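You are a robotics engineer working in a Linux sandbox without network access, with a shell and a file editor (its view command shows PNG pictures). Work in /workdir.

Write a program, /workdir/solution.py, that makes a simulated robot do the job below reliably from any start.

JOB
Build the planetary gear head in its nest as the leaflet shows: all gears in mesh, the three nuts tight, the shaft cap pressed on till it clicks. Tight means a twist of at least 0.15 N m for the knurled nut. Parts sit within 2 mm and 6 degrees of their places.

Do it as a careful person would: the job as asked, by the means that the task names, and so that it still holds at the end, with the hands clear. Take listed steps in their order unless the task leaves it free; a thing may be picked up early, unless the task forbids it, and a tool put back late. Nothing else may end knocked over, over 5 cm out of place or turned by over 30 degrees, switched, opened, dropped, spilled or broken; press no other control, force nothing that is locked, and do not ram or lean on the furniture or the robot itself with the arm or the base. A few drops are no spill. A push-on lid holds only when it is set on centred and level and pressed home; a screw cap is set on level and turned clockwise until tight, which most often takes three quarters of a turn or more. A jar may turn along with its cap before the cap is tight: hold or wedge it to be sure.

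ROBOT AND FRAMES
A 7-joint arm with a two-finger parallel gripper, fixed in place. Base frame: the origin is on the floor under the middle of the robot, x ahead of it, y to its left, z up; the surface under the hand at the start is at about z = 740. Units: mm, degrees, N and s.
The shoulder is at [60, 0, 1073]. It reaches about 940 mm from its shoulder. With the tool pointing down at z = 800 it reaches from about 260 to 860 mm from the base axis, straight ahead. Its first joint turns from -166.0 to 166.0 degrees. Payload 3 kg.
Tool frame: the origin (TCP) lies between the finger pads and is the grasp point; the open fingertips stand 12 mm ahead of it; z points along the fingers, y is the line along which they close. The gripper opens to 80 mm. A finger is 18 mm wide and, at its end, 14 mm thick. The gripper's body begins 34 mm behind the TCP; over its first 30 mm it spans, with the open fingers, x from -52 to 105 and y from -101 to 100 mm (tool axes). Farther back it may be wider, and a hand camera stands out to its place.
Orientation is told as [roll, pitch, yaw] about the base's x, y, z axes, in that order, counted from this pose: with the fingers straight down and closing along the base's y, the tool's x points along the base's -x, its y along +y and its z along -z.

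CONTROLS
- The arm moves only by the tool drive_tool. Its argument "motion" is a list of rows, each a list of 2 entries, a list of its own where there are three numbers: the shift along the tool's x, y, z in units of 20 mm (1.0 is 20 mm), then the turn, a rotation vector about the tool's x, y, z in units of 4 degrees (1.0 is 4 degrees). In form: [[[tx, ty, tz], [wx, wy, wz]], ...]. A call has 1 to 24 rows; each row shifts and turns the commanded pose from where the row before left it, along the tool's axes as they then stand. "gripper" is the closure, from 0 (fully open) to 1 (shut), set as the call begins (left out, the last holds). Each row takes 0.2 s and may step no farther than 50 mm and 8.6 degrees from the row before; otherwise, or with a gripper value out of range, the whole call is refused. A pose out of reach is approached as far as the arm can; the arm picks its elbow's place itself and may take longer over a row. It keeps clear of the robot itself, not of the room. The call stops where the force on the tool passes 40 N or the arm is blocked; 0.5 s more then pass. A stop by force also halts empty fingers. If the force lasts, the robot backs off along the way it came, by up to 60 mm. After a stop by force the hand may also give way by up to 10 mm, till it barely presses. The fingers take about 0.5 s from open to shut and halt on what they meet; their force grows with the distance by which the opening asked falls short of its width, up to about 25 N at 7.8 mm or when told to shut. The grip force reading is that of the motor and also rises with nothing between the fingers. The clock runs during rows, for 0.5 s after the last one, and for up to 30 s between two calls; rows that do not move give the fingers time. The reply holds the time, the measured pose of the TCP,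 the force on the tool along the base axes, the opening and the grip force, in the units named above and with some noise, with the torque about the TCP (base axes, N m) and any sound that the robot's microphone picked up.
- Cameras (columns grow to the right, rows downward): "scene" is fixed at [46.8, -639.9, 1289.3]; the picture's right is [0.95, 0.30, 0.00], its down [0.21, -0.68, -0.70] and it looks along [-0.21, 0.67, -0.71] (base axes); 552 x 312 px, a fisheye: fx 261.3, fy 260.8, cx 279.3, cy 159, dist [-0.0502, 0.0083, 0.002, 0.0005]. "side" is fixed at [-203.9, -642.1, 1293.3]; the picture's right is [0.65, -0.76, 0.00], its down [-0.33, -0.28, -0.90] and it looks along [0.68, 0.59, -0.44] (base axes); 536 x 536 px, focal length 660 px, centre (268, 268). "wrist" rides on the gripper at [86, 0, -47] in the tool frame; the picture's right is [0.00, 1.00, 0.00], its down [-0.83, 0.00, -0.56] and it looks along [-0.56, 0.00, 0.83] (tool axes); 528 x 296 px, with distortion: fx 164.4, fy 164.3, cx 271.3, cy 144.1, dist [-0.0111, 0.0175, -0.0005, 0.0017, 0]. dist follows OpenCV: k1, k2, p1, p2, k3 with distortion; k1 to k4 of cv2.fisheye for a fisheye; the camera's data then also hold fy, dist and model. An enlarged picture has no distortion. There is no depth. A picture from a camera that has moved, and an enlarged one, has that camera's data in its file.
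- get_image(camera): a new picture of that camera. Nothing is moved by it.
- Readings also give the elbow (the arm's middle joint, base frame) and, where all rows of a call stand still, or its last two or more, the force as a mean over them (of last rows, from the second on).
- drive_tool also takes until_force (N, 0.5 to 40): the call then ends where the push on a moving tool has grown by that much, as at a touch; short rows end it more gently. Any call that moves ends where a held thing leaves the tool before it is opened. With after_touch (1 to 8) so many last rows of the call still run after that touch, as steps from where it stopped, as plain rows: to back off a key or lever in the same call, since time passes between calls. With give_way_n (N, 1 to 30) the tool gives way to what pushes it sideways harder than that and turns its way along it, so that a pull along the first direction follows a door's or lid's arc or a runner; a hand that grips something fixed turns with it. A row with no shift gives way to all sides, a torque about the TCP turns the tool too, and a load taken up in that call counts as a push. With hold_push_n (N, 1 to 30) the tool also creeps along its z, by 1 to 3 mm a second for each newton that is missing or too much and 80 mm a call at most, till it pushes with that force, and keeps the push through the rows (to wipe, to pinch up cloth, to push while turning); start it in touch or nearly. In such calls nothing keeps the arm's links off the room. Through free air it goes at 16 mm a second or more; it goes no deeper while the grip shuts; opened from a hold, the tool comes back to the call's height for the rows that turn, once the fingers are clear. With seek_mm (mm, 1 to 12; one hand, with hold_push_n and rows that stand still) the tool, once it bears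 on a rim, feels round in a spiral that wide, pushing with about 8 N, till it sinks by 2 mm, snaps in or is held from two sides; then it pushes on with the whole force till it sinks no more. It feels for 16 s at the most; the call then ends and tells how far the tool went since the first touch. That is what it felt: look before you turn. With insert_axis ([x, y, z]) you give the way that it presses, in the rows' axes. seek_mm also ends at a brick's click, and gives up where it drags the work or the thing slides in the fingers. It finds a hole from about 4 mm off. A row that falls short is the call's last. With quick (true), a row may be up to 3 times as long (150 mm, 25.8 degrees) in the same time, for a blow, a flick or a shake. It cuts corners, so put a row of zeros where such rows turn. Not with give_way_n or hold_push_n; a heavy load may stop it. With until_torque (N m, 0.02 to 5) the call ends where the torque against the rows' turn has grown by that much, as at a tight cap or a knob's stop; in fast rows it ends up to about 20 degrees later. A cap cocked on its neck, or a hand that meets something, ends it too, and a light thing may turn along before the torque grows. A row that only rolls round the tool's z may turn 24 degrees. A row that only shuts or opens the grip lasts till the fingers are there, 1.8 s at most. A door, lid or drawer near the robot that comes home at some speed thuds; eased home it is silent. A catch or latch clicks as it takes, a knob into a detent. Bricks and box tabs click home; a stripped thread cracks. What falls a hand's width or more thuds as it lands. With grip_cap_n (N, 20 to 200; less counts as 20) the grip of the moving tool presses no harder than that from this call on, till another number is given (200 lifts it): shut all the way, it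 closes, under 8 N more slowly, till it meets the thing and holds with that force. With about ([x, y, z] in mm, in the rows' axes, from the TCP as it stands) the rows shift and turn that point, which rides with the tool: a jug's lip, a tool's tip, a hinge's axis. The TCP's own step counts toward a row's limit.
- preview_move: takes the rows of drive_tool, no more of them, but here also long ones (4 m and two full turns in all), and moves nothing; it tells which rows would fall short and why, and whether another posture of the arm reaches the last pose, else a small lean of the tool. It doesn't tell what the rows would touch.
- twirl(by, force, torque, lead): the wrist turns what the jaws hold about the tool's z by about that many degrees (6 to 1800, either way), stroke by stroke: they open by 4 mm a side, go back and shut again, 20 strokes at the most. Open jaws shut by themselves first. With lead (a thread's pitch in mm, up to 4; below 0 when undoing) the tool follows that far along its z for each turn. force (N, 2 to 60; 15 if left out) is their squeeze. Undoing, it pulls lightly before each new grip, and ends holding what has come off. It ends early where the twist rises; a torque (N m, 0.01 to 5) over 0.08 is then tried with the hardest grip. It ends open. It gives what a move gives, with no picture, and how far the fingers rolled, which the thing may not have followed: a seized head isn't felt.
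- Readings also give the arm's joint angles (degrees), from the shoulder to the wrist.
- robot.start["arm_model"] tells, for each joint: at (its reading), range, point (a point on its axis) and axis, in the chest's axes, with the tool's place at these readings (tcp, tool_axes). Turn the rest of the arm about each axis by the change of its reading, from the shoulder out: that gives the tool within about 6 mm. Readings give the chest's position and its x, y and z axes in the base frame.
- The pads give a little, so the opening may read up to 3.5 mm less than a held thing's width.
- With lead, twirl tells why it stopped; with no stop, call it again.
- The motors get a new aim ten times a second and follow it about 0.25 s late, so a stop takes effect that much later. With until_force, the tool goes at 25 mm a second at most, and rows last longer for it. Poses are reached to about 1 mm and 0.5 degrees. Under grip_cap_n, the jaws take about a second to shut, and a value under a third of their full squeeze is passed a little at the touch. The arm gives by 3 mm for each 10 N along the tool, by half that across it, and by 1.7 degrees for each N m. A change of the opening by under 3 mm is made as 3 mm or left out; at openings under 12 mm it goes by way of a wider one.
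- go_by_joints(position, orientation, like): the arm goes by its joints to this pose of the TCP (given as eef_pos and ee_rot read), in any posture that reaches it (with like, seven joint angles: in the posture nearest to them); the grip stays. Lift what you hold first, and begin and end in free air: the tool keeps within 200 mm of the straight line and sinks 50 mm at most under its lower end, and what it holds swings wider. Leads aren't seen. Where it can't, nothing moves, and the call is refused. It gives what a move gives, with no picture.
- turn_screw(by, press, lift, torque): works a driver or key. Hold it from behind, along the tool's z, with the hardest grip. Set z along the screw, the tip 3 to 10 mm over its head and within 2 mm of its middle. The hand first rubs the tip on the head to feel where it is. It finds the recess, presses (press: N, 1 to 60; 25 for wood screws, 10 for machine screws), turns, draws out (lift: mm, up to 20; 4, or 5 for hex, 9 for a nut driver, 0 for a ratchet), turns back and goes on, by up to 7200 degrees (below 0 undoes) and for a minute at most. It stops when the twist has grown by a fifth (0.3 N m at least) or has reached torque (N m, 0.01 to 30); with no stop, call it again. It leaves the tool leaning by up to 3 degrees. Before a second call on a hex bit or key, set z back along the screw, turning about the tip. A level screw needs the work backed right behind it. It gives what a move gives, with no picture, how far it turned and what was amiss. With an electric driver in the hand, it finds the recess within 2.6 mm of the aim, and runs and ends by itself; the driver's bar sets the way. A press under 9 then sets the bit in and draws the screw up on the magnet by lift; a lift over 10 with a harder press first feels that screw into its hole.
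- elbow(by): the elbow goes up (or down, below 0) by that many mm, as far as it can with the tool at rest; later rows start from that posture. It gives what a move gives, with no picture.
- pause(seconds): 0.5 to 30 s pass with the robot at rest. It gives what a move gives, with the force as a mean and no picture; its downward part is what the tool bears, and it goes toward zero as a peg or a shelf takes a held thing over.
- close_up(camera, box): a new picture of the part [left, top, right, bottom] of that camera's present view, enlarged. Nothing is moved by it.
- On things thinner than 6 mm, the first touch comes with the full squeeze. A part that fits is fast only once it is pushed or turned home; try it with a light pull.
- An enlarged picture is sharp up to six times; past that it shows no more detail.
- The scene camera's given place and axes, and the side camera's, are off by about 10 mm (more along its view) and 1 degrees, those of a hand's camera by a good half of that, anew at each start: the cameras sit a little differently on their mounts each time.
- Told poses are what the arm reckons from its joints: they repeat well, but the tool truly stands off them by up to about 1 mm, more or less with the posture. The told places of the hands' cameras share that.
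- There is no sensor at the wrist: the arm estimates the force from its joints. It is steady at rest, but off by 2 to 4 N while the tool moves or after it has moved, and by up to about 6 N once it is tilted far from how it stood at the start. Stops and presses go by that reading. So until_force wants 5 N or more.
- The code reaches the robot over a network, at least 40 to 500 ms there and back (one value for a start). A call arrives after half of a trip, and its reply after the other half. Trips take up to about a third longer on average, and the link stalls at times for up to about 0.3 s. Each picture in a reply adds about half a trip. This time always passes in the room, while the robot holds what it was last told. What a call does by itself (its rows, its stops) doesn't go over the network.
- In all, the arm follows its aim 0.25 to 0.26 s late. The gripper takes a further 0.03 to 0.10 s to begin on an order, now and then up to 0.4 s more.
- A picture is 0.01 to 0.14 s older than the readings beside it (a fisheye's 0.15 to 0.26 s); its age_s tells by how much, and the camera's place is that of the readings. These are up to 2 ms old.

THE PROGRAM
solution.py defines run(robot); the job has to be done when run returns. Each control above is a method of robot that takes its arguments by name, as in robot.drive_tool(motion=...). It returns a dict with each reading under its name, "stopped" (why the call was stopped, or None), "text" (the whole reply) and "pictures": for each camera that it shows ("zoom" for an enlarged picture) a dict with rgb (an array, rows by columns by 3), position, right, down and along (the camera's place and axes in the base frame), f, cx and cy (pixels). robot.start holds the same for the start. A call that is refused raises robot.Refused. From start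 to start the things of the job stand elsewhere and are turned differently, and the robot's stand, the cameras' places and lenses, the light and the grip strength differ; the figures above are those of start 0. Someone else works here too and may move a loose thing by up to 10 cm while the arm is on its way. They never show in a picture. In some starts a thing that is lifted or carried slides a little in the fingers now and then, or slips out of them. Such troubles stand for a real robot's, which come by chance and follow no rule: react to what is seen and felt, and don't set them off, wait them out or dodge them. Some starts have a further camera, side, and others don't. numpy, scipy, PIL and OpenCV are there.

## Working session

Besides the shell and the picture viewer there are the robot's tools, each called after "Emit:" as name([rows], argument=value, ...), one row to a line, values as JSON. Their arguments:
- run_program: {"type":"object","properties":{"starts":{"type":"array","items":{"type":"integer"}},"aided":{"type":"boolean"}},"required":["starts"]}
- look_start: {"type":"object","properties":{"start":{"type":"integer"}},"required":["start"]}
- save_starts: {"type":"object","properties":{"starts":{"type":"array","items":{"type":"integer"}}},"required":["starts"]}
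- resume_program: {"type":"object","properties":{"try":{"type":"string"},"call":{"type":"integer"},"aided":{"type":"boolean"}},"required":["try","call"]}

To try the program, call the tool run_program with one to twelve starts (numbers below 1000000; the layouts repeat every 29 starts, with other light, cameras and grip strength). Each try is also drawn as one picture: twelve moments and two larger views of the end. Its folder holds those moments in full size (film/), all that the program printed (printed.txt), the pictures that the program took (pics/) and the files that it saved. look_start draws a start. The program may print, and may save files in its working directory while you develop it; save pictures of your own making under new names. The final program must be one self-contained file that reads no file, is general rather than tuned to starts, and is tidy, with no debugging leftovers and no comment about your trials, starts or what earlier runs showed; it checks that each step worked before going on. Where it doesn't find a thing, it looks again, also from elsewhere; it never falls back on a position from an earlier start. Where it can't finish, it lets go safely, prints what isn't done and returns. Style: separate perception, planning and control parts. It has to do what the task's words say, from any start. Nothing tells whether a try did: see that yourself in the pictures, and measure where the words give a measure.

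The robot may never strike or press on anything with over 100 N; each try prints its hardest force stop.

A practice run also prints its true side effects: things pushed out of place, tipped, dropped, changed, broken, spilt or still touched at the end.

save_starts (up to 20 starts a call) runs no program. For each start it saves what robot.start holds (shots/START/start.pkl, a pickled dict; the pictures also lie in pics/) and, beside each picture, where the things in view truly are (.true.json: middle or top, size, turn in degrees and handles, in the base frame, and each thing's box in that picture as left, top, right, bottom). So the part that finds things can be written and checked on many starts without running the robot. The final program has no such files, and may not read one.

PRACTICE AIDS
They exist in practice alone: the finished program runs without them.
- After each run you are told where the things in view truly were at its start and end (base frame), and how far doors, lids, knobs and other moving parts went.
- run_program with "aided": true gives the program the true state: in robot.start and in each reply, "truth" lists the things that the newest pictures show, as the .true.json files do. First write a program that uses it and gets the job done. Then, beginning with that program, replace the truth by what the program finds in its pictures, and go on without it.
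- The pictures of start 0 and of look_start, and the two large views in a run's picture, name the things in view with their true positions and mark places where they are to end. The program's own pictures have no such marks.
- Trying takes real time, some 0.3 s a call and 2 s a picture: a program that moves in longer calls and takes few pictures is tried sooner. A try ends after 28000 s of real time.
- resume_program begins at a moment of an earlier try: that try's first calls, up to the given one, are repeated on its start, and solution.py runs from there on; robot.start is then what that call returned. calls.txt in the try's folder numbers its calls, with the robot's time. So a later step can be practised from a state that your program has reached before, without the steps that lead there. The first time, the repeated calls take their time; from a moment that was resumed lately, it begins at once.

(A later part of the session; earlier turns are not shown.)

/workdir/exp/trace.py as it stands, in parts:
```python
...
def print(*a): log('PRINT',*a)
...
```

View /workdir/runs/036_start64/film.png

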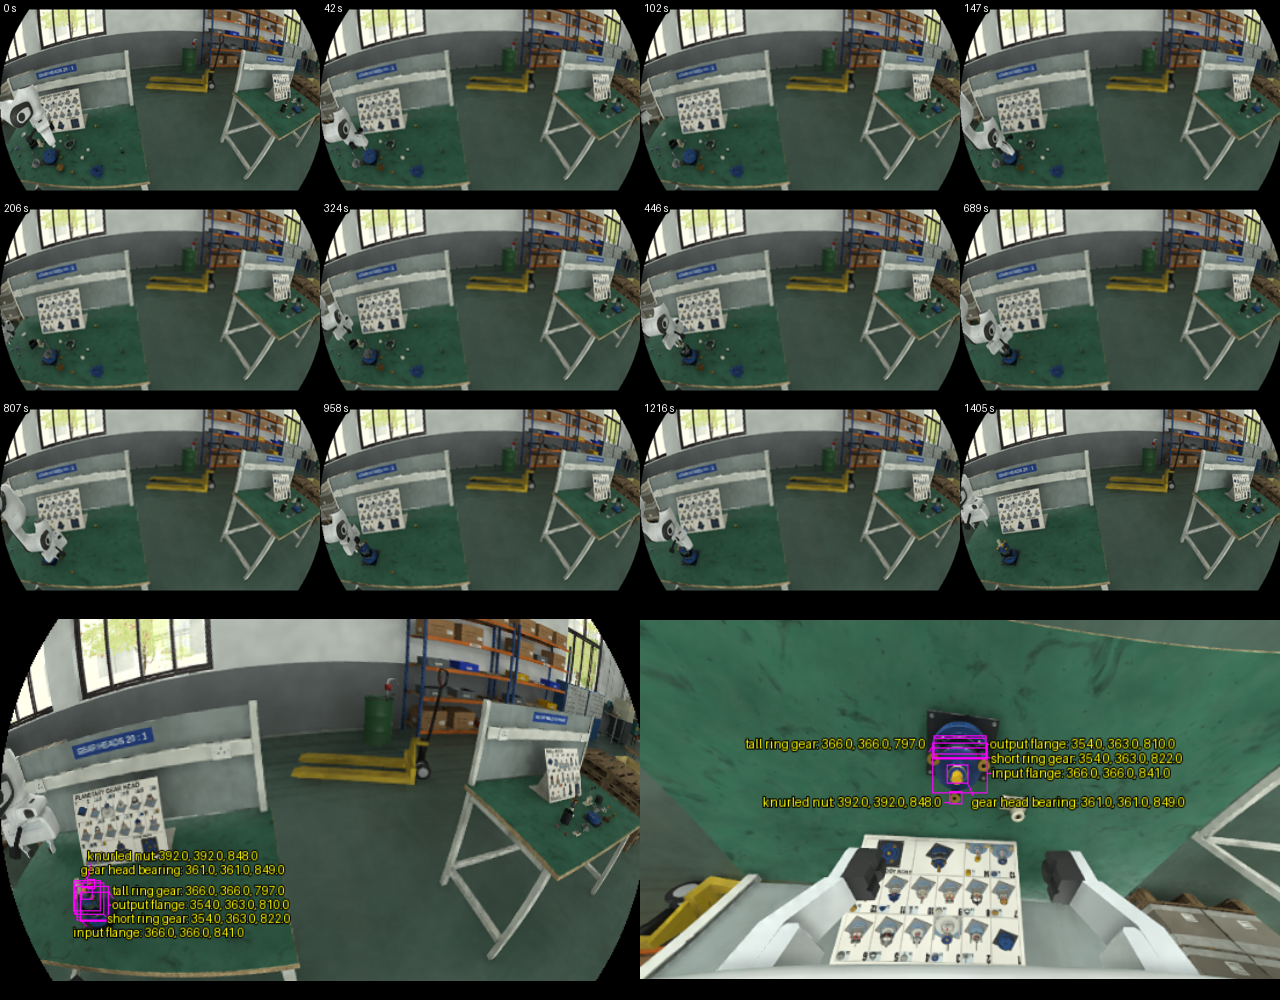

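```bash
cd /workdir; grep -n -B12 -A16 "#130 " runs/036_start64/out.txt | cut -c1-220; echo; awk '/STEP bearing\/0 call 658/,0' runs/036_start72/out.txt | cut -c1-200 | tail -n +28
```

```text
151-   #121 drive n8 hold_=13 t229 [361.7 358.1 804.5] [0.1 -0.2 104.9] F[0 -4 11] w30.6 g27 J3=2 J7=-54 
152-     tips 18.1 load [0.85 0.02 15.00] yaw -75.0 tilt 0.1
153-   #122 drive n1 gripp=0.5 t231 [361.4 357.9 804.9] [0.1 -0.1 104.9] F[2 -2 1] w40.7 g0 J3=2 J7=-54 
154-    .123 drive n5  t233 [361.1 357.5 819.3] [0.5 -0.1 104.9] F[2 -2 -2] w40.7 g0 J3=2 J7=-55 
155-> press_home bearing/0 28
156-    .124 drive n6  t235 [362.5 357.6 869.6] [0.5 0.0 104.9] F[1 0 -1] w40.7 g0 J3=3 J7=-55 
157-    .125 drive n2  t236 [362.1 357.7 861.9] [0.1 -0.1 104.9] F[3 -3 0] w40.7 g0 J3=3 J7=-55 
158-    .126 drive n2  t237 [362.1 357.5 864.0] [0.1 -0.1 104.9] F[2 -3 -1] w40.7 g0 J3=3 J7=-55 
159-   #127 drive n1 gripp=0.812 t238 [362.0 357.5 863.9] [0.0 0.4 104.9] F[2 -3 0] w14.8 g0 J3=3 J7=-54 
160-    .128 drive n13  t241 [361.9 358.2 819.4] [0.0 0.4 104.9] F[2 -1 1] w14.8 g0 J3=3 J7=-53 
161-   #129 drive n10 until=6 t244 [362.2 358.4 810.9] [0.0 0.4 104.9] F[2 -1 0] w14.8 g0 J3=3 J7=-53 stopped in row 9: the force on the tool changed by as much as was asked; the commanded pose now lies on the row's line
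162-     tips 24.5 
163:   #130 drive n24 hold_=28 t245 [362.1 358.4 807.3] [-0.1 0.2 104.9] F[1 -4 11] w14.8 g0 J3=3 J7=-53 stopped in row 3: the force on the tool passed its limit at 40 N (the readings are from after the stop); the comman
164-     tips 20.9 
165-   #131 drive n5 hold_=3 t246 [362.2 358.4 807.3] [-0.1 0.1 104.9] F[1 -3 3] w14.8 g1 J3=3 J7=-53 
166-     tips 20.9 
167-    .132 drive n7  t248 [362.1 358.4 830.5] [-0.1 0.2 104.9] F[0 -2 -2] w14.8 g0 J3=3 J7=-53 
168-  pressed True
169-    .133 drive n6  t250 [354.5 384.6 880.5] [-0.1 0.3 104.9] F[1 -2 -1] w14.8 g0 J3=5 J7=-51 
170-    .134 drive n2  t251 [354.7 384.2 880.4] [-0.2 0.2 104.9] F[1 -2 -1] w14.8 g0 J3=6 J7=-51 
171-   #135 drive n1 gripp=0 t252 [354.7 384.3 880.5] [-0.2 0.2 104.9] F[1 -2 -1] w79.6 g0 J3=6 J7=-51 
172-  seated bearing [-0.25 0.19 0.59] yaw 0.0 tilt 0.3 score 0.83
173-  shot 16 seated
174-==== STEP output carrier/0 call 136 real 316
175-  plan (grip(0.0, 2.0) lean 0 gap 10, True) heading -253
176-   #137 drive n1 gripp=0.188 t255 [354.7 384.3 880.5] [-0.2 0.2 104.9] F[1 -2 -1] w64.4 g0 J3=6 J7=-51 
177-> look_closely output carrier [237.02 767.25 740.40] yaw 107.4 tilt 0.0 -252.55
178-    .138 drive n19  t260 [178.0 780.9 880.4] [0.0 0.0 167.3] F[3 -3 -1] w64.4 g0 J3=18 J7=-80 
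179-    .139 drive n2  t260 [177.5 781.3 876.8] [-0.1 0.0 167.4] F[2 -2 0] w64.4 g0 J3=18 J7=-80 

    .675 drive n2  t1313 [291.5 430.0 885.5] [-0.2 -0.3 105.0] F[-1 1 -1] w30.2 g35 J3=22 J7=-39 
    .676 drive n2  t1314 [290.6 430.4 888.3] [-0.3 -0.3 105.0] F[-1 2 -1] w30.2 g34 J3=23 J7=-39 
    .677 drive n6  t1316 [291.1 430.1 887.8] [-0.3 -0.3 105.0] F[0 1 -1] w30.2 g35 J3=23 J7=-39 
   #678 drive n6 until=7 t1317 [291.4 430.9 882.6] [-0.4 -0.4 105.0] F[0 2 5] w30.2 g35 J3=22 J7=-38 
     tips 96.1 load [1.14 0.40 89.63] yaw -60.1 tilt 0.2
> finish bearing/0
   #679 drive n8 hold_=13 t1320 [292.2 431.6 879.0] [-0.6 -0.6 105.0] F[-1 0 11] w30.4 g35 J3=22 J7=-38 
     tips 92.5 load [2.28 0.36 86.03] yaw -60.1 tilt 0.5
   #680 drive n1 gripp=0.5 t1321 [292.3 431.4 879.6] [-0.6 -0.6 105.0] F[-1 1 0] w40.3 g0 J3=22 J7=-38 
    .681 drive n5  t1323 [290.4 429.9 892.9] [-0.6 -0.6 105.0] F[0 -1 0] w40.3 g0 J3=23 J7=-39 
> press_home bearing/0 28
    .682 drive n3  t1324 [291.3 431.9 892.7] [0.1 -0.4 105.0] F[0 0 0] w40.3 g0 J3=23 J7=-40 
    .683 drive n2  t1325 [291.2 431.8 890.9] [0.1 -0.4 105.0] F[-1 -1 -2] w40.3 g0 J3=23 J7=-40 
    .684 drive n2  t1326 [291.1 431.9 892.9] [-0.3 -0.2 105.0] F[-2 0 -2] w40.3 g0 J3=23 J7=-39 
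   #685 drive n1 gripp=0.812 t1328 [291.2 432.0 892.9] [0.0 0.3 105.0] F[-1 0 -2] w15.4 g0 J3=23 J7=-39 
    .686 drive n2  t1328 [291.2 432.0 893.0] [0.0 0.3 105.0] F[-1 0 -2] w15.4 g0 J3=23 J7=-39 
   #687 drive n21 until=6 t1331 [291.2 432.1 882.8] [0.0 0.3 105.0] F[-1 1 -1] w15.4 g0 J3=22 J7=-38 stopped in row 9: the force on the tool changed by as much as was asked; the commanded pose now lie
     tips 96.3 
   #688 drive n24 hold_=28 t1336 [291.6 433.0 872.1] [-0.7 0.0 105.0] F[-4 -4 25] w15.4 g0 J3=22 J7=-36 
     tips 85.6 
   #689 drive n24 hold_=28 t1342 [291.6 433.3 872.1] [-0.7 0.0 104.9] F[-5 -4 27] w15.4 g0 J3=22 J7=-36 
     tips 85.6 
   #690 drive n24 hold_=28 t1347 [291.4 433.3 872.1] [-0.9 -0.1 105.0] F[-4 -4 27] w15.4 g1 J3=22 J7=-36 
     tips 85.6 
   #691 drive n24 hold_=28 t1353 [291.4 433.4 872.0] [-0.9 -0.3 105.1] F[-5 -4 28] w15.4 g0 J3=22 J7=-36 
     tips 85.5 
   #692 drive n5 hold_=3 t1354 [291.1 432.5 872.5] [-0.2 0.0 105.1] F[-1 2 6] w15.4 g0 J3=22 J7=-37 
     tips 86.0 
    .693 drive n7  t1356 [291.1 432.1 895.7] [-0.1 0.1 105.1] F[-1 1 -4] w15.4 g0 J3=24 J7=-39 
  pressed False
! finish the bearing is not pressed home
PRINT Trying again, as the bearing is not pressed home.
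> recover bearing/0 the bearing is not pressed home
    .694 drive n3  t1358 [284.2 456.0 900.7] [-0.1 0.2 105.1] F[0 -1 0] w15.4 g0 J3=24 J7=-36 
    .695 drive n2  t1359 [284.2 455.7 900.5] [-0.1 0.1 105.1] F[0 -1 0] w15.4 g0 J3=24 J7=-36 
   #696 drive n1 gripp=0 t1360 [284.2 455.7 900.5] [-0.1 0.1 105.1] F[0 -1 0] w80.0 g0 J3=24 J7=-36 
  seated bearing [0.21 0.12 3.85] yaw 0.0 tilt 0.1 score 0.33
  shot 122 seated
    .698 drive n18  t1365 [273.2 414.5 900.1] [0.1 0.2 -134.5] F[-1 2 -2] w80.0 g0 J3=36 J7=-160 
   #699 elbow n0 by=200 t1366 [273.1 414.4 900.3] [0.1 0.2 -134.7] F[-1 2 -2] w80.0 g0 J3=36 J7=-159 out of reach, approached as far as the arm can: row 1
    .700 drive n2  t1367 [273.1 414.3 900.2] [0.1 0.2 -134.7] F[-1 2 -2] w80.0 g0 J3=36 J7=-159 
  seated bearing [0.91 -0.18 6.20] yaw -0.0 tilt 0.7 score 0.91
  shot 123 seated
    .702 drive n24  t1373 [302.2 421.5 901.0] [0.2 0.0 59.8] F[-1 0 -2] w80.0 g0 J3=24 J7=3 
    .703 drive n10  t1375 [315.7 424.6 900.7] [-0.3 -0.1 -15.1] F[-2 1 -1] w80.0 g0 J3=18 J7=77 
    .704 drive n2  t1376 [315.7 424.6 900.8] [-0.3 -0.1 -14.9] F[-3 1 -1] w80.0 g0 J3=18 J7=77 
  seated bearing [0.43 -0.03 7.84] yaw 0.0 tilt 0.6 score 0.63
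  shot 124 seated
> finish bearing/0
> press_home bearing/0 28
    .706 drive n3  t1378 [291.2 431.2 900.5] [-0.3 -0.2 -14.9] F[-2 1 -2] w80.0 g0 J3=19 J7=80 
    .707 drive n2  t1379 [291.5 431.2 893.2] [-0.3 -0.1 -14.9] F[0 0 -2] w80.0 g0 J3=19 J7=80 
   #708 drive n1 gripp=0.812 t1380 [291.5 431.2 893.2] [-0.3 -0.1 -14.9] F[0 0 -2] w15.4 g0 J3=19 J7=80 
    .709 drive n2  t1382 [291.5 431.2 893.2] [-0.3 -0.1 -14.9] F[0 0 -2] w15.4 g0 J3=19 J7=80 
    .710 drive n6  t1383 [291.0 431.4 893.3] [-0.3 -0.1 -14.9] F[-1 0 2] w15.4 g0 J3=19 J7=80 
   #711 drive n21 until=6 t1388 [292.0 432.1 872.3] [0.0 -0.2 -14.8] F[-1 -1 0] w15.4 g0 J3=18 J7=82 stopped in row 18: the force on the tool changed by as much as was asked; the commanded pose now li
     tips 85.8 
   #712 drive n24 hold_=28 t1393 [292.0 432.5 872.0] [0.3 -0.3 -14.9] F[-7 -7 27] w15.4 g1 J3=18 J7=82 
     tips 85.5 
   #713 drive n24 hold_=28 t1398 [291.2 432.8 871.3] [0.4 -0.2 -14.8] F[-9 -6 29] w15.4 g0 J3=18 J7=82 
     tips 84.8 
   #714 drive n24 hold_=28 t1404 [290.7 432.5 870.6] [0.4 -0.2 -14.8] F[-8 -6 28] w15.4 g0 J3=18 J7=82 
     tips 84.1 
   #715 drive n24 hold_=28 t1407 [291.7 433.4 865.8] [-0.2 0.1 -14.9] F[-2 0 0] w15.4 g0 J3=18 J7=82 stopped in row 14: the force on the tool passed its limit at 43 N (the readings are from after the 
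     tips 79.3 
   #716 drive n5 hold_=3 t1409 [291.7 433.5 865.6] [-0.1 0.0 -14.9] F[-2 -1 3] w15.4 g0 J3=18 J7=82 
     tips 79.1 
    .717 drive n7  t1411 [291.6 433.7 889.4] [-0.1 0.0 -14.9] F[-2 0 -1] w15.4 g0 J3=19 J7=80 
  pressed True
    .718 drive n3  t1412 [315.9 425.2 900.1] [0.4 0.0 -14.8] F[-2 0 -2] w15.4 g0 J3=18 J7=77 
    .719 drive n2  t1413 [315.6 425.3 900.1] [0.4 0.0 -14.9] F[-2 0 -2] w15.4 g0 J3=18 J7=77 
   #720 drive n1 gripp=0 t1414 [315.6 425.3 900.1] [0.4 0.0 -14.9] F[-2 0 -2] w80.0 g0 J3=18 J7=77 
  seated bearing [0.32 0.26 0.39] yaw 0.0 tilt 0.5 score 0.85
  shot 125 seated
==== STEP shaft cap/0 call 721 real 4352
  plan (grip(90.0, 0.0) lean 0 gap 10, True) heading 90
   #722 drive n1 gripp=0.662 t1416 [315.6 425.3 900.1] [0.4 0.0 -14.9] F[-2 0 -2] w26.4 g0 J3=18 J7=77 
> look_closely shaft cap [471.55 386.70 740.50] yaw -0.0 tilt 0.0 90.00
    .723 drive n16  t1420 [470.9 467.8 900.6] [0.0 -0.2 90.1] F[-2 0 0] w26.4 g0 J3=27 J7=-30 
   #724 elbow n0 by=200 t1421 [471.3 467.8 900.1] [0.0 -0.3 89.9] F[0 1 -1] w26.4 g0 J3=11 J7=-37 out of reach, approached as far as the arm can: row 1
    .725 drive n7  t1423 [471.6 468.1 843.5] [0.1 0.1 90.4] F[-2 1 0] w26.4 g0 J3=10 J7=-36 
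  identify look_closely [471.76 386.72] -> shaft cap [471.79 386.84 740.50] yaw -0.0 tilt 0.0
  shot 126 id look_closely
  plan (grip(90.0, 0.0) lean 0 gap 10, True) heading 90
> pick shaft cap [471.79 386.84 740.50] yaw -0.0 tilt 0.0 view grip(90.0, 0.0) lean 0 gap 10
    .727 drive n5  t1426 [472.3 386.5 843.9] [0.1 0.0 90.4] F[-2 2 -1] w26.4 g0 J3=10 J7=-42 
    .728 drive n9  t1428 [472.8 386.7 773.6] [0.1 0.1 90.4] F[-2 2 0] w26.4 g0 J3=8 J7=-40 
  measure [471.72 386.84 741.07] yaw -0.0 tilt 0.0 moved [-0.07  0.    0.57] score 0.61
  shot 127 measure
    .730 drive n2  t1429 [472.5 386.7 772.4] [0.1 0.1 90.4] F[-1 3 0] w26.4 g0 J3=8 J7=-40 
   #731 drive n4 until=8 t1431 [473.1 386.9 756.4] [0.1 0.2 90.4] F[-2 0 0] w26.4 g0 J3=8 J7=-40 
     tips -30.1 
   #732 drive n1 gripp=1 t1432 [473.1 386.9 756.4] [0.1 0.1 90.4] F[-1 0 0] w15.9 g35 J3=8 J7=-40 
  shut [-0.01 -0.51 15.33] change [-0.03 -0.49 -0.  ] [0. 0. 0.] score 0.83 
  shot 128 shut
    .734 drive n4  t1434 [472.7 386.8 770.3] [0.1 0.2 90.4] F[-2 1 -2] w15.9 g36 J3=8 J7=-40 
> insert shaft cap/0
    .735 drive n16  t1438 [290.5 430.6 894.7] [-0.1 0.2 105.4] F[-2 -1 0] w15.9 g36 J3=22 J7=-40 
    .736 drive n2  t1439 [290.5 431.2 892.2] [0.0 0.2 105.4] F[-2 -1 0] w15.9 g35 J3=22 J7=-39 
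  held shaft cap [ 0.13 -0.62 15.56] change [ 0.14 -0.11  0.23] [ 0.    0.03 -0.  ] score 0.82 
  shot 129 held
    .738 drive n3  t1440 [290.3 431.2 884.5] [0.0 0.2 105.4] F[-2 0 -1] w15.9 g35 J3=22 J7=-39 
    .739 drive n6  t1442 [290.2 431.1 885.0] [0.0 0.2 105.4] F[-1 2 0] w15.9 g36 J3=22 J7=-39 
    .740 drive n6  t1444 [291.3 431.4 884.5] [0.0 0.2 105.4] F[0 1 0] w15.9 g35 J3=22 J7=-39 
    .741 drive n6  t1446 [290.5 431.9 884.8] [0.0 0.2 105.4] F[-1 0 -1] w15.9 g35 J3=22 J7=-39 
   #742 drive n4 until=7 t1447 [290.8 431.2 878.9] [-0.1 0.2 105.4] F[-1 2 0] w15.9 g35 J3=22 J7=-38 
     tips 92.4 load [0.02 -0.63 88.84] yaw -29.7 tilt 0.2
> finish shaft cap/0
   #743 drive n8 hold_=13 t1450 [291.3 433.0 872.7] [-0.2 0.1 105.3] F[-3 -2 11] w15.9 g35 J3=21 J7=-37 
     tips 86.2 load [1.68 0.31 82.64] yaw -29.8 tilt 0.3
   #744 drive n1 gripp=0.688 t1451 [291.2 433.0 872.5] [0.0 0.2 105.3] F[-2 0 0] w24.9 g0 J3=22 J7=-38 
    .745 drive n5  t1453 [291.2 431.1 886.9] [0.0 0.2 105.3] F[-2 0 -2] w24.9 g0 J3=22 J7=-39 
> press_home shaft cap/0 28
    .746 drive n3  t1454 [290.8 431.5 895.1] [0.0 0.2 105.3] F[-2 1 -2] w24.9 g0 J3=22 J7=-40 
    .747 drive n2  t1455 [290.7 431.4 895.1] [0.0 0.2 105.3] F[-2 1 -2] w24.9 g0 J3=22 J7=-40 
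    .748 drive n2  t1456 [292.1 432.3 897.2] [0.0 0.2 105.3] F[-2 1 -1] w24.9 g0 J3=22 J7=-40 
   #749 drive n1 gripp=1 t1457 [292.0 432.4 897.1] [-0.2 0.0 105.4] F[-3 1 -2] w0.0 g27 J3=23 J7=-40 
    .750 drive n2  t1458 [292.0 432.4 897.1] [-0.2 0.0 105.4] F[-3 1 -3] w0.0 g26 J3=23 J7=-40 
    .751 drive n6  t1460 [292.0 432.2 897.5] [-0.2 0.0 105.4] F[0 1 -1] w0.0 g27 J3=23 J7=-40 
    .752 drive n6  t1462 [291.8 431.8 897.6] [-0.2 0.0 105.4] F[-1 3 -1] w0.0 g26 J3=23 J7=-40 
    .753 drive n6  t1464 [291.3 431.6 897.4] [-0.2 0.0 105.4] F[-1 2 -1] w0.0 g27 J3=23 J7=-40 
   #754 drive n13 until=6 t1467 [290.9 431.8 883.0] [-0.2 0.0 105.4] F[-2 0 0] w0.0 g27 J3=22 J7=-38 stopped in row 12: the force on the tool changed by as much as was asked; the commanded pose now li
     tips 96.5 
   #755 drive n24 hold_=28 t1472 [291.0 432.5 881.3] [-0.5 -0.1 105.3] F[-7 -6 26] w0.0 g28 J3=22 J7=-38 heard: snap
     tips 94.8 
   #756 drive n5 hold_=3 t1474 [290.9 431.7 881.7] [-0.2 0.0 105.4] F[-4 0 6] w0.0 g27 J3=22 J7=-38 
     tips 95.2 
    .757 drive n7  t1476 [290.6 431.5 905.3] [-0.2 0.0 105.4] F[-3 1 -1] w0.0 g27 J3=23 J7=-40 
  pressed True
    .758 drive n3  t1477 [284.6 455.8 904.9] [-0.2 0.1 105.3] F[-3 0 -1] w0.0 g27 J3=24 J7=-37 
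    .759 drive n2  t1478 [284.6 455.6 902.8] [-0.2 0.0 105.4] F[-1 0 -2] w0.0 g27 J3=24 J7=-37 
   #760 drive n1 gripp=0 t1480 [284.6 455.6 902.8] [-0.2 0.0 105.4] F[-1 -1 -2] w80.0 g0 J3=24 J7=-37 
  seated shaft cap [1.14 -0.16 1.86] yaw 0.0 tilt 0.5 score 0.64
  shot 130 seated
PRINT The gear head is built.
    .762 drive n19  t1484 [236.4 357.6 1080.2] [-0.2 -0.4 63.7] F[1 0 0] w80.0 g0 J3=25 J7=-11 
    .763 drive n2  t1486 [237.0 358.6 1080.3] [-0.2 -0.3 63.9] F[1 1 -1] w80.0 g0 J3=25 J7=-11 
END real 4526 cpu 123
```

```bash
cd /workdir; cat > tools/pr.py <<'EOF'
import re,sys,glob,numpy as np
for f in sorted(glob.glob('runs/%s_*/out.txt'%sys.argv[1])):
    print(f); prev=None; step=''
    for l in open(f):
        if l.startswith('==== STEP'): step=l.split('STEP ')[1].split(' call')[0]
        m=re.match(r'\s+[#.](\d+) drive n(\d+) (\S*).* t\d+ \[(.*?)\] \[(.*?)\] F\[(.*?)\]',l)
        if not m: continue
        p,o,F=[np.array(m[k].split(),float) for k in (4,5,6)]
        if 'hold_' in l:
            r=p[:2]-[60,0]; R=np.linalg.norm(r); r/=R; t=np.array([-r[1],r[0]])
            print('  %-18s #%s n%s %s R%.0f  d_rad %.1f d_tan %.1f dz %.1f  F_rad %.0f F_tan %.0f Fz %.0f %s'%(step,m[1],m[2],m[3],R,(p-prev)[:2]@r,(p-prev)[:2]@t,p[2]-prev[2],F[:2]@r,F[:2]@t,F[2],'STOP' if 'stopped' in l else 'snap' if 'snap' in l else ''))
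        else: prev=p
EOF
python3 tools/pr.py 036; python3 tools/pr.py 035;  python3 tools/pr.py 034
```

```text
runs/036_start64/out.txt
  bearing/0          #121 n8 hold_=13 R468  d_rad 0.3 d_tan 0.1 dz -1.8  F_rad -3 F_tan -3 Fz 11 
  bearing/0          #130 n24 hold_=28 R469  d_rad -0.1 d_tan 0.1 dz -3.6  F_rad -2 F_tan -3 Fz 11 STOP
  bearing/0          #131 n5 hold_=3 R469  d_rad 0.0 d_tan 0.0 dz -3.6  F_rad -2 F_tan -3 Fz 3 
  nylon planet gear/0 #341 n24 hold_=8 R489  d_rad -0.2 d_tan -0.1 dz -2.1  F_rad -4 F_tan -1 Fz 7 
  knurled nut/1      #536 n24 hold_=8 R452  d_rad 0.7 d_tan 0.2 dz -0.1  F_rad -4 F_tan -1 Fz 8 
  bearing/0          #649 n24 hold_=8 R468  d_rad 0.0 d_tan -0.4 dz -2.9  F_rad -1 F_tan -2 Fz 7 
  bearing/0          #650 n8 hold_=13 R469  d_rad 0.9 d_tan -0.3 dz -4.5  F_rad -2 F_tan -1 Fz 12 
  bearing/0          #660 n24 hold_=28 R470  d_rad 0.9 d_tan -0.2 dz -11.2  F_rad -6 F_tan 1 Fz 25 
  bearing/0          #661 n24 hold_=28 R470  d_rad 0.2 d_tan 0.2 dz -11.9  F_rad -9 F_tan 2 Fz 29 
  bearing/0          #662 n24 hold_=28 R470  d_rad -0.0 d_tan 0.4 dz -12.3  F_rad -11 F_tan 2 Fz 28 
  bearing/0          #663 n24 hold_=28 R470  d_rad 0.4 d_tan 0.1 dz -17.6  F_rad -10 F_tan 1 Fz 28 
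  bearing/0          #664 n5 hold_=3 R470  d_rad -0.1 d_tan -1.0 dz -17.5  F_rad -3 F_tan -1 Fz 5 
  shaft cap/0        #710 n8 hold_=13 R470  d_rad 1.2 d_tan 0.4 dz -6.6  F_rad -4 F_tan -2 Fz 10 snap
  shaft cap/0        #719 n24 hold_=28 R471  d_rad 0.9 d_tan 0.1 dz -0.9  F_rad -6 F_tan -2 Fz 27 
  shaft cap/0        #720 n5 hold_=3 R470  d_rad -0.4 d_tan 0.3 dz -0.2  F_rad -1 F_tan -2 Fz 6 
runs/036_start67/out.txt
  bearing/0          #122 n8 hold_=13 R525  d_rad -0.1 d_tan 0.2 dz -1.4  F_rad -1 F_tan -1 Fz 11 
  bearing/0          #131 n24 hold_=28 R525  d_rad 0.6 d_tan -0.2 dz -3.7  F_rad -8 F_tan -1 Fz 26 
  bearing/0          #132 n5 hold_=3 R525  d_rad -0.1 d_tan -0.1 dz -3.5  F_rad -1 F_tan -1 Fz 5 
  tall ring gear/0   #191 n24 hold_=8 R526  d_rad -0.8 d_tan -0.3 dz -36.6  F_rad 2 F_tan -1 Fz -3 
  nylon planet gear/0 #360 n24 hold_=8 R546  d_rad 0.2 d_tan 0.4 dz -2.5  F_rad -1 F_tan -1 Fz 7 
  nylon planet gear/1 #391 n24 hold_=8 R523  d_rad 0.5 d_tan 0.2 dz -2.5  F_rad -1 F_tan 1 Fz 8 
  nylon planet gear/2 #418 n24 hold_=8 R513  d_rad 1.0 d_tan 0.3 dz -2.3  F_rad 1 F_tan 2 Fz 9 
  input pinion/0     #445 n24 hold_=8 R526  d_rad -0.3 d_tan -0.7 dz -10.8  F_rad 1 F_tan -0 Fz 8 
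  knurled nut/0      #502 n24 hold_=8 R570  d_rad 0.0 d_tan 0.0 dz 0.0  F_rad -2 F_tan -0 Fz 8 
  knurled nut/0      #504 n24 hold_=8 R570  d_rad 0.1 d_tan 0.1 dz 0.0  F_rad -2 F_tan -0 Fz 8 
  knurled nut/0      #506 n24 hold_=8 R570  d_rad 0.1 d_tan 0.2 dz -0.1  F_rad -2 F_tan -0 Fz 8 
  knurled nut/2      #629 n24 hold_=8 R499  d_rad 0.3 d_tan -0.3 dz 0.0  F_rad -2 F_tan 1 Fz 8 
  knurled nut/2      #631 n24 hold_=8 R499  d_rad 0.1 d_tan -0.2 dz 0.0  F_rad -3 F_tan 0 Fz 8 
  bearing/0          #691 n8 hold_=13 R526  d_rad 0.7 d_tan 0.0 dz -3.4  F_rad -0 F_tan -1 Fz 11 
  bearing/0          #700 n24 hold_=28 R528  d_rad 1.1 d_tan -0.1 dz -17.3  F_rad -4 F_tan -1 Fz 24 
  bearing/0          #701 n5 hold_=3 R527  d_rad -0.1 d_tan -0.1 dz -17.0  F_rad 2 F_tan 0 Fz 6 
  shaft cap/0        #727 n8 hold_=13 R527  d_rad 1.3 d_tan 0.4 dz -7.1  F_rad -2 F_tan -1 Fz 9 snap
  shaft cap/0        #736 n24 hold_=28 R527  d_rad 0.8 d_tan 0.3 dz -0.8  F_rad -6 F_tan 0 Fz 27 
  shaft cap/0        #737 n5 hold_=3 R526  d_rad 0.1 d_tan 0.3 dz -0.2  F_rad 0 F_tan 0 Fz 6 
runs/036_start72/out.txt
  bearing/0          #129 n8 hold_=13 R489  d_rad 0.6 d_tan -0.1 dz -2.1  F_rad -2 F_tan 1 Fz 11 
  bearing/0          #139 n24 hold_=28 R489  d_rad 0.6 d_tan -0.1 dz -3.8  F_rad -6 F_tan 1 Fz 26 
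  bearing/0          #140 n5 hold_=3 R488  d_rad 0.1 d_tan -0.2 dz -3.7  F_rad 2 F_tan 1 Fz 5 
  stage carrier/0    #292 n24 hold_=8 R490  d_rad 1.0 d_tan 0.5 dz -7.7  F_rad -2 F_tan -1 Fz 6 
  nylon planet gear/0 #347 n24 hold_=8 R511  d_rad -0.2 d_tan 0.2 dz -2.8  F_rad -1 F_tan 3 Fz 8 
  nylon planet gear/2 #413 n24 hold_=8 R478  d_rad 0.4 d_tan 0.1 dz -2.0  F_rad -2 F_tan 3 Fz 9 
  bearing/0          #679 n8 hold_=13 R490  d_rad 1.0 d_tan -0.4 dz -3.6  F_rad -0 F_tan 1 Fz 11 
  bearing/0          #688 n24 hold_=28 R491  d_rad 1.0 d_tan 0.1 dz -10.7  F_rad -5 F_tan 2 Fz 25 
  bearing/0          #689 n24 hold_=28 R491  d_rad 1.2 d_tan 0.2 dz -10.7  F_rad -6 F_tan 3 Fz 27 
  bearing/0          #690 n24 hold_=28 R491  d_rad 1.2 d_tan 0.4 dz -10.7  F_rad -5 F_tan 2 Fz 27 
  bearing/0          #691 n24 hold_=28 R491  d_rad 1.2 d_tan 0.4 dz -10.8  F_rad -6 F_tan 3 Fz 28 
  bearing/0          #692 n5 hold_=3 R490  d_rad 0.3 d_tan 0.3 dz -10.3  F_rad 1 F_tan 2 Fz 6 
  bearing/0          #712 n24 hold_=28 R491  d_rad 0.4 d_tan 0.2 dz -0.3  F_rad -9 F_tan 3 Fz 27 
  bearing/0          #713 n24 hold_=28 R491  d_rad 0.2 d_tan 1.0 dz -1.0  F_rad -10 F_tan 5 Fz 29 
  bearing/0          #714 n24 hold_=28 R490  d_rad -0.3 d_tan 1.3 dz -1.7  F_rad -9 F_tan 4 Fz 28 
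  bearing/0          #715 n24 hold_=28 R491  d_rad 1.0 d_tan 0.9 dz -6.5  F_rad -1 F_tan 2 Fz 0 STOP
  bearing/0          #716 n5 hold_=3 R492  d_rad 1.1 d_tan 0.9 dz -6.7  F_rad -2 F_tan 1 Fz 3 
  shaft cap/0        #743 n8 hold_=13 R491  d_rad 1.8 d_tan 0.4 dz -6.2  F_rad -3 F_tan 2 Fz 11 
  shaft cap/0        #755 n24 hold_=28 R490  d_rad 0.7 d_tan 0.2 dz -1.7  F_rad -9 F_tan 3 Fz 26 snap
  shaft cap/0        #756 n5 hold_=3 R490  d_rad -0.1 d_tan -0.0 dz -1.3  F_rad -2 F_tan 4 Fz 6 
runs/036_start77/out.txt
  bearing/0          #123 n8 hold_=13 R467  d_rad 0.2 d_tan 0.1 dz -1.3  F_rad -2 F_tan -1 Fz 11 
  bearing/0          #132 n24 hold_=28 R468  d_rad 0.4 d_tan -0.1 dz -4.3  F_rad -6 F_tan -2 Fz 26 
  bearing/0          #133 n5 hold_=3 R467  d_rad -0.1 d_tan 0.3 dz -4.4  F_rad 1 F_tan -2 Fz 6 
  bearing/0          #663 n8 hold_=13 R467  d_rad 0.2 d_tan 0.4 dz -3.3  F_rad -1 F_tan -0 Fz 10 
  bearing/0          #674 n24 hold_=28 R469  d_rad 1.1 d_tan -0.2 dz -17.6  F_rad -2 F_tan 1 Fz 24 
  bearing/0          #675 n5 hold_=3 R468  d_rad 0.4 d_tan 0.1 dz -17.6  F_rad 1 F_tan 0 Fz 6 
  shaft cap/0        #700 n8 hold_=13 R468  d_rad 1.0 d_tan 0.3 dz -7.2  F_rad -2 F_tan -2 Fz 10 snap
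  shaft cap/0        #709 n24 hold_=28 R469  d_rad 0.9 d_tan -0.1 dz -0.5  F_rad -5 F_tan -1 Fz 27 
  shaft cap/0        #710 n5 hold_=3 R468  d_rad -0.1 d_tan 0.5 dz -0.3  F_rad 1 F_tan -1 Fz 7 
runs/035_start21/out.txt
                     #7 n24 hold_=28 R501  d_rad 0.5 d_tan -0.0 dz -6.0  F_rad -3 F_tan -1 Fz 26 
                     #8 n5 hold_=3 R500  d_rad -0.7 d_tan 0.0 dz -5.9  F_rad 3 F_tan -1 Fz 6 
runs/034_start17/out.txt
                     #7 n24 hold_=28 R405  d_rad 0.0 d_tan 0.0 dz -1.2  F_rad -6 F_tan -1 Fz 27 
                     #8 n24 hold_=28 R405  d_rad -0.3 d_tan -0.3 dz -7.2  F_rad -7 F_tan -5 Fz 29 
                     #9 n5 hold_=3 R403  d_rad -1.5 d_tan 0.3 dz -6.9  F_rad -1 F_tan -2 Fz 6 
  shaft cap/0        #39 n8 hold_=13 R405  d_rad 0.8 d_tan 0.0 dz -8.0  F_rad -1 F_tan 0 Fz 8 
  shaft cap/0        #48 n24 hold_=28 R405  d_rad 0.7 d_tan 0.0 dz -2.2  F_rad -8 F_tan -1 Fz 27 snap
  shaft cap/0        #49 n5 hold_=3 R404  d_rad -0.2 d_tan 0.1 dz -1.4  F_rad -1 F_tan 0 Fz 6 
```

```bash
cd /workdir; awk '/STEP knurled nut\/0/,/STEP knurled nut\/1/' runs/036_start67/out.txt | cut -c1-170 | sed -n 18,75p; grep -B14 -A22 "PRINT Trying" runs/036_start77/out.txt | cut -c1-170
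```

```text
   #493 drive n4 until=8 t852 [532.5 550.6 759.7] [0.1 0.0 75.1] F[1 0 1] w29.6 g0 J3=12 J7=-19 
     tips -27.0 
   #494 drive n1 gripp=1 t853 [532.5 550.7 759.8] [0.1 0.0 75.1] F[1 0 1] w19.0 g25 J3=12 J7=-19 
  shut [-0.11 -0.11 19.52] change [-0.42 -0.09 -0.  ] [ 0. -0. -0.] score 0.89 
  shot 82 shut
    .496 drive n4  t855 [532.6 550.8 774.0] [0.1 0.0 75.1] F[1 1 -2] w19.0 g26 J3=12 J7=-19 
> insert knurled nut/0
    .497 drive n14  t859 [392.3 462.5 879.7] [0.2 0.0 85.5] F[2 1 0] w19.0 g25 J3=20 J7=-24 
    .498 drive n2  t860 [392.2 462.5 876.8] [0.3 0.0 85.5] F[1 1 1] w19.0 g25 J3=20 J7=-24 
  held knurled nut [-0.14  0.05 19.48] change [-0.03  0.17 -0.05] [ 0.02 -0.05  0.  ] score 0.93 
  shot 83 held
    .500 drive n3  t861 [392.3 462.7 869.2] [0.3 0.0 85.5] F[1 1 1] w19.0 g25 J3=20 J7=-23 
   #501 drive n5 until=7 t863 [392.3 462.7 866.5] [0.2 0.0 85.5] F[0 1 2] w19.0 g25 J3=19 J7=-23 stopped in row 4: the force on the tool changed by as much as was asked; 
     tips 79.8 load [44.68 -0.04 72.32] yaw -34.6 tilt 0.1
   #502 drive n24 hold_=8 t868 [392.3 462.7 866.5] [0.2 0.0 85.5] F[-1 -2 8] w19.0 g26 J3=19 J7=-23 
     tips 79.8 load [44.68 -0.04 72.32] yaw -34.6 tilt 0.1
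   #503 drive n3 until=7 t870 [392.3 462.7 866.4] [0.2 0.0 85.5] F[0 0 2] w19.0 g25 J3=19 J7=-23 stopped in row 3: the force on the tool changed by as much as was asked; 
     tips 79.7 load [44.68 -0.04 72.22] yaw -34.6 tilt 0.1
   #504 drive n24 hold_=8 t875 [392.3 462.8 866.4] [0.2 0.0 85.5] F[-1 -2 8] w19.0 g25 J3=19 J7=-23 
     tips 79.7 load [44.75 0.03 72.22] yaw -34.6 tilt 0.1
   #505 drive n3 until=7 t876 [392.3 462.8 866.4] [0.2 0.0 85.5] F[0 0 2] w19.0 g25 J3=20 J7=-23 stopped in row 3: the force on the tool changed by as much as was asked; 
     tips 79.7 load [44.75 0.03 72.22] yaw -34.6 tilt 0.1
   #506 drive n24 hold_=8 t882 [392.2 463.0 866.3] [0.1 -0.1 85.5] F[-1 -2 8] w18.7 g25 J3=20 J7=-23 
     tips 79.6 load [44.87 0.24 72.12] yaw -34.6 tilt 0.2
> finish knurled nut/0
   #507 drive n10 gripp=1 t884 [391.5 463.5 862.5] [-0.2 -0.2 -107.3] F[-2 2 0] w19.0 g25 J3=49 J7=-174 
   #508 drive n16 gripp=1 t888 [392.1 463.1 861.9] [-0.5 0.2 -37.6] F[0 -1 4] w18.7 g25 J3=-2 J7=91 
   #509 drive n1 gripp=0.65 t890 [392.3 462.9 861.9] [-0.6 0.3 -37.7] F[1 0 4] w27.8 g0 J3=-2 J7=91 
  seated knurled nut [-0.12 -0.22 5.65] yaw 0.0 tilt 0.4 score 0.78
  shot 84 seated
    .511 drive n15  t894 [391.6 462.6 865.7] [0.1 -0.1 -116.2] F[2 0 1] w27.8 g0 J3=46 J7=-167 
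   #512 drive n16 gripp=1 t898 [392.1 462.5 865.6] [-0.1 0.0 -46.7] F[1 1 1] w19.0 g25 J3=-2 J7=100 
   #513 drive n1 gripp=0.65 t900 [392.2 463.1 866.0] [-0.2 0.0 -46.7] F[1 1 0] w28.1 g0 J3=-2 J7=100 
  seated knurled nut [-0.09 -0.16 4.95] yaw 0.0 tilt 0.4 score 0.67
  shot 85 seated
    .515 drive n15  t904 [392.3 462.5 865.7] [-0.1 -0.2 -116.6] F[1 0 0] w28.1 g0 J3=46 J7=-166 
   #516 drive n16 gripp=1 t908 [392.3 462.5 865.7] [-0.1 0.1 -46.7] F[1 0 0] w18.2 g25 J3=-4 J7=99 
   #517 drive n1 gripp=0.65 t909 [392.3 462.5 865.6] [0.0 0.1 -46.7] F[1 0 0] w28.3 g0 J3=-4 J7=99 
  seated knurled nut [0.01 0.02 3.96] yaw 0.0 tilt 0.6 score 0.72
  shot 86 seated
    .519 drive n15  t913 [391.8 462.7 864.7] [-0.3 0.1 -117.3] F[2 1 1] w28.3 g0 J3=45 J7=-166 
   #520 drive n16 gripp=1 t917 [392.2 462.5 864.7] [-0.1 0.1 -47.4] F[1 1 1] w18.7 g25 J3=-5 J7=99 
   #521 drive n1 gripp=0.65 t918 [392.3 462.5 864.7] [-0.1 0.1 -47.3] F[1 0 1] w28.6 g0 J3=-5 J7=99 
  seated knurled nut [0.21 -0.06 3.50] yaw 0.0 tilt 0.1 score 0.62
  shot 87 seated
    .523 drive n15  t922 [392.6 462.8 864.9] [0.1 -0.2 -118.0] F[1 0 1] w28.6 g0 J3=44 J7=-166 
   #524 drive n16 gripp=1 t926 [392.0 462.9 864.7] [-0.1 0.1 -48.2] F[0 0 1] w18.7 g25 J3=-6 J7=100 
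   #525 drive n1 gripp=0.65 t927 [392.0 462.9 864.7] [-0.1 0.1 -48.2] F[1 0 1] w28.6 g0 J3=-6 J7=100 
  seated knurled nut [0.06 -0.04 2.28] yaw 0.0 tilt 0.5 score 0.69
  shot 88 seated
    .527 drive n15  t931 [392.3 462.5 864.7] [-0.1 -0.2 -118.4] F[0 1 1] w28.6 g0 J3=44 J7=-166 
   #528 drive n16 gripp=1 t935 [392.4 462.7 864.4] [-0.1 -0.1 -48.7] F[0 1 0] w18.5 g24 J3=-6 J7=100 
   #529 drive n1 gripp=0.65 t936 [392.4 462.7 864.4] [-0.1 -0.1 -48.6] F[1 1 0] w28.6 g0 J3=-6 J7=100 
  seated knurled nut [0.11 -0.05 1.85] yaw 0.0 tilt 0.4 score 0.70
  shot 89 seated
    .531 drive n15  t940 [392.3 462.9 865.1] [-0.1 -0.1 -117.8] F[1 1 1] w28.6 g0 J3=43 J7=-167 
   #532 drive n16 gripp=1 t944 [392.4 462.5 864.5] [0.0 0.1 -48.3] F[1 1 2] w18.5 g25 J3=-6 J7=100 
   #533 drive n1 gripp=0.65 t945 [392.5 462.5 864.5] [0.0 0.1 -48.2] F[1 0 2] w28.6 g0 J3=-6 J7=100 
  plan (grip(114.0, 0.0) lean 0 gap 10, True) heading -246
   #195 drive n1 gripp=0.575 t420 [389.9 349.2 898.1] [-0.1 -0.2 105.2] F[1 0 1] w34.3 g0 J3=7 J7=-58 
> look_closely steel planet gear [246.97 606.64 740.40] yaw -0.0 tilt 0.0 -246.00
    .196 drive n17  t424 [214.0 680.3 898.0] [-0.3 -0.1 113.9] F[-1 -1 0] w34.3 g0 J3=14 J7=-30 
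    .197 drive n7  t427 [214.4 680.3 843.9] [-0.3 -0.2 113.9] F[0 0 0] w34.3 g0 J3=13 J7=-30 
  identify look_closely [247.06 607.02] -> steel planet gear [247.01 605.51 740.40] yaw -0.0 tilt 0.0
  shot 26 id look_closely
  plan (grip(114.0, 0.0) lean 0 gap 10, True) heading -238
> pick steel planet gear [247.01 605.51 740.40] yaw 8.1 tilt 0.0 view grip(114.0, 0.0) lean 0 gap 10
    .199 drive n5  t431 [247.6 605.8 843.9] [-0.2 0.0 122.3] F[-1 1 0] w34.3 g0 J3=15 J7=-41 
    .200 drive n9  t434 [247.5 605.9 771.9] [-0.2 0.1 122.2] F[2 0 0] w34.3 g0 J3=13 J7=-39 
  measure [248.04 604.15 740.49] yaw 8.1 tilt 0.0 moved [ 1.04 -1.36  0.09] score 0.00
  shot 27 measure
! pick the steel planet gear is not where it was just now
PRINT Trying again, as the steel planet gear is not where it was just now.
> recover steel planet gear/0 the steel planet gear is not where it was just now
    .202 drive n5  t436 [247.8 606.0 818.7] [-0.2 0.1 122.2] F[-1 0 0] w34.3 g0 J3=14 J7=-41 
    .203 drive n5  t438 [247.8 605.5 781.9] [-0.2 0.1 122.2] F[-1 -1 -1] w34.3 g0 J3=13 J7=-40 
> survey fn [247.5 605.9 771.9] (320.00)
   #204 drive n1 gripp=0 t440 [247.8 605.5 782.1] [-0.2 0.1 122.2] F[-1 -1 -1] w79.9 g0 J3=13 J7=-40 
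  plan (grip(114.0, 0.0) lean 0 gap 10, True) heading -238
   #205 drive n1 gripp=0.575 t442 [247.8 605.5 782.1] [-0.2 0.1 122.2] F[-1 -1 -1] w34.0 g0 J3=13 J7=-40 
> look_closely steel planet gear [247.01 605.51 740.40] yaw 8.1 tilt 0.0 -237.90
    .206 drive n8  t445 [204.7 674.5 844.3] [-0.1 0.3 122.2] F[1 0 1] w34.0 g0 J3=15 J7=-36 
    .207 drive n2  t446 [204.4 674.3 843.9] [-0.2 0.1 122.2] F[1 0 1] w34.0 g0 J3=15 J7=-36 
  identify look_closely [247.04 605.86] -> None
  shot 28 id look_closely
> survey fn [247.01 605.51 746.4 ] (320.00)
   #209 drive n1 gripp=0 t449 [204.4 674.3 843.9] [-0.2 0.1 122.2] F[1 0 1] w79.9 g0 J3=15 J7=-36 
    .210 drive n13  t452 [226.2 637.0 987.6] [-0.1 19.8 116.3] F[2 1 0] w79.9 g0 J3=14 J7=-30 
    .211 drive n2  t454 [226.1 637.3 987.5] [-0.1 19.9 116.3] F[1 1 1] w79.9 g0 J3=14 J7=-30 
  patches 1
  shot 29 scan
  identify scan [339.76 650.2 ] -> steel planet gear [337.68 648.33 740.40] yaw -0.0 tilt 0.0
  shot 30 id scan
  plan (grip(114.0, 0.0) lean 0 gap 10, True) heading -246
   #214 drive n1 gripp=0.575 t458 [226.1 637.4 987.5] [-0.1 19.9 116.3] F[1 1 1] w34.0 g0 J3=14 J7=-30 
```

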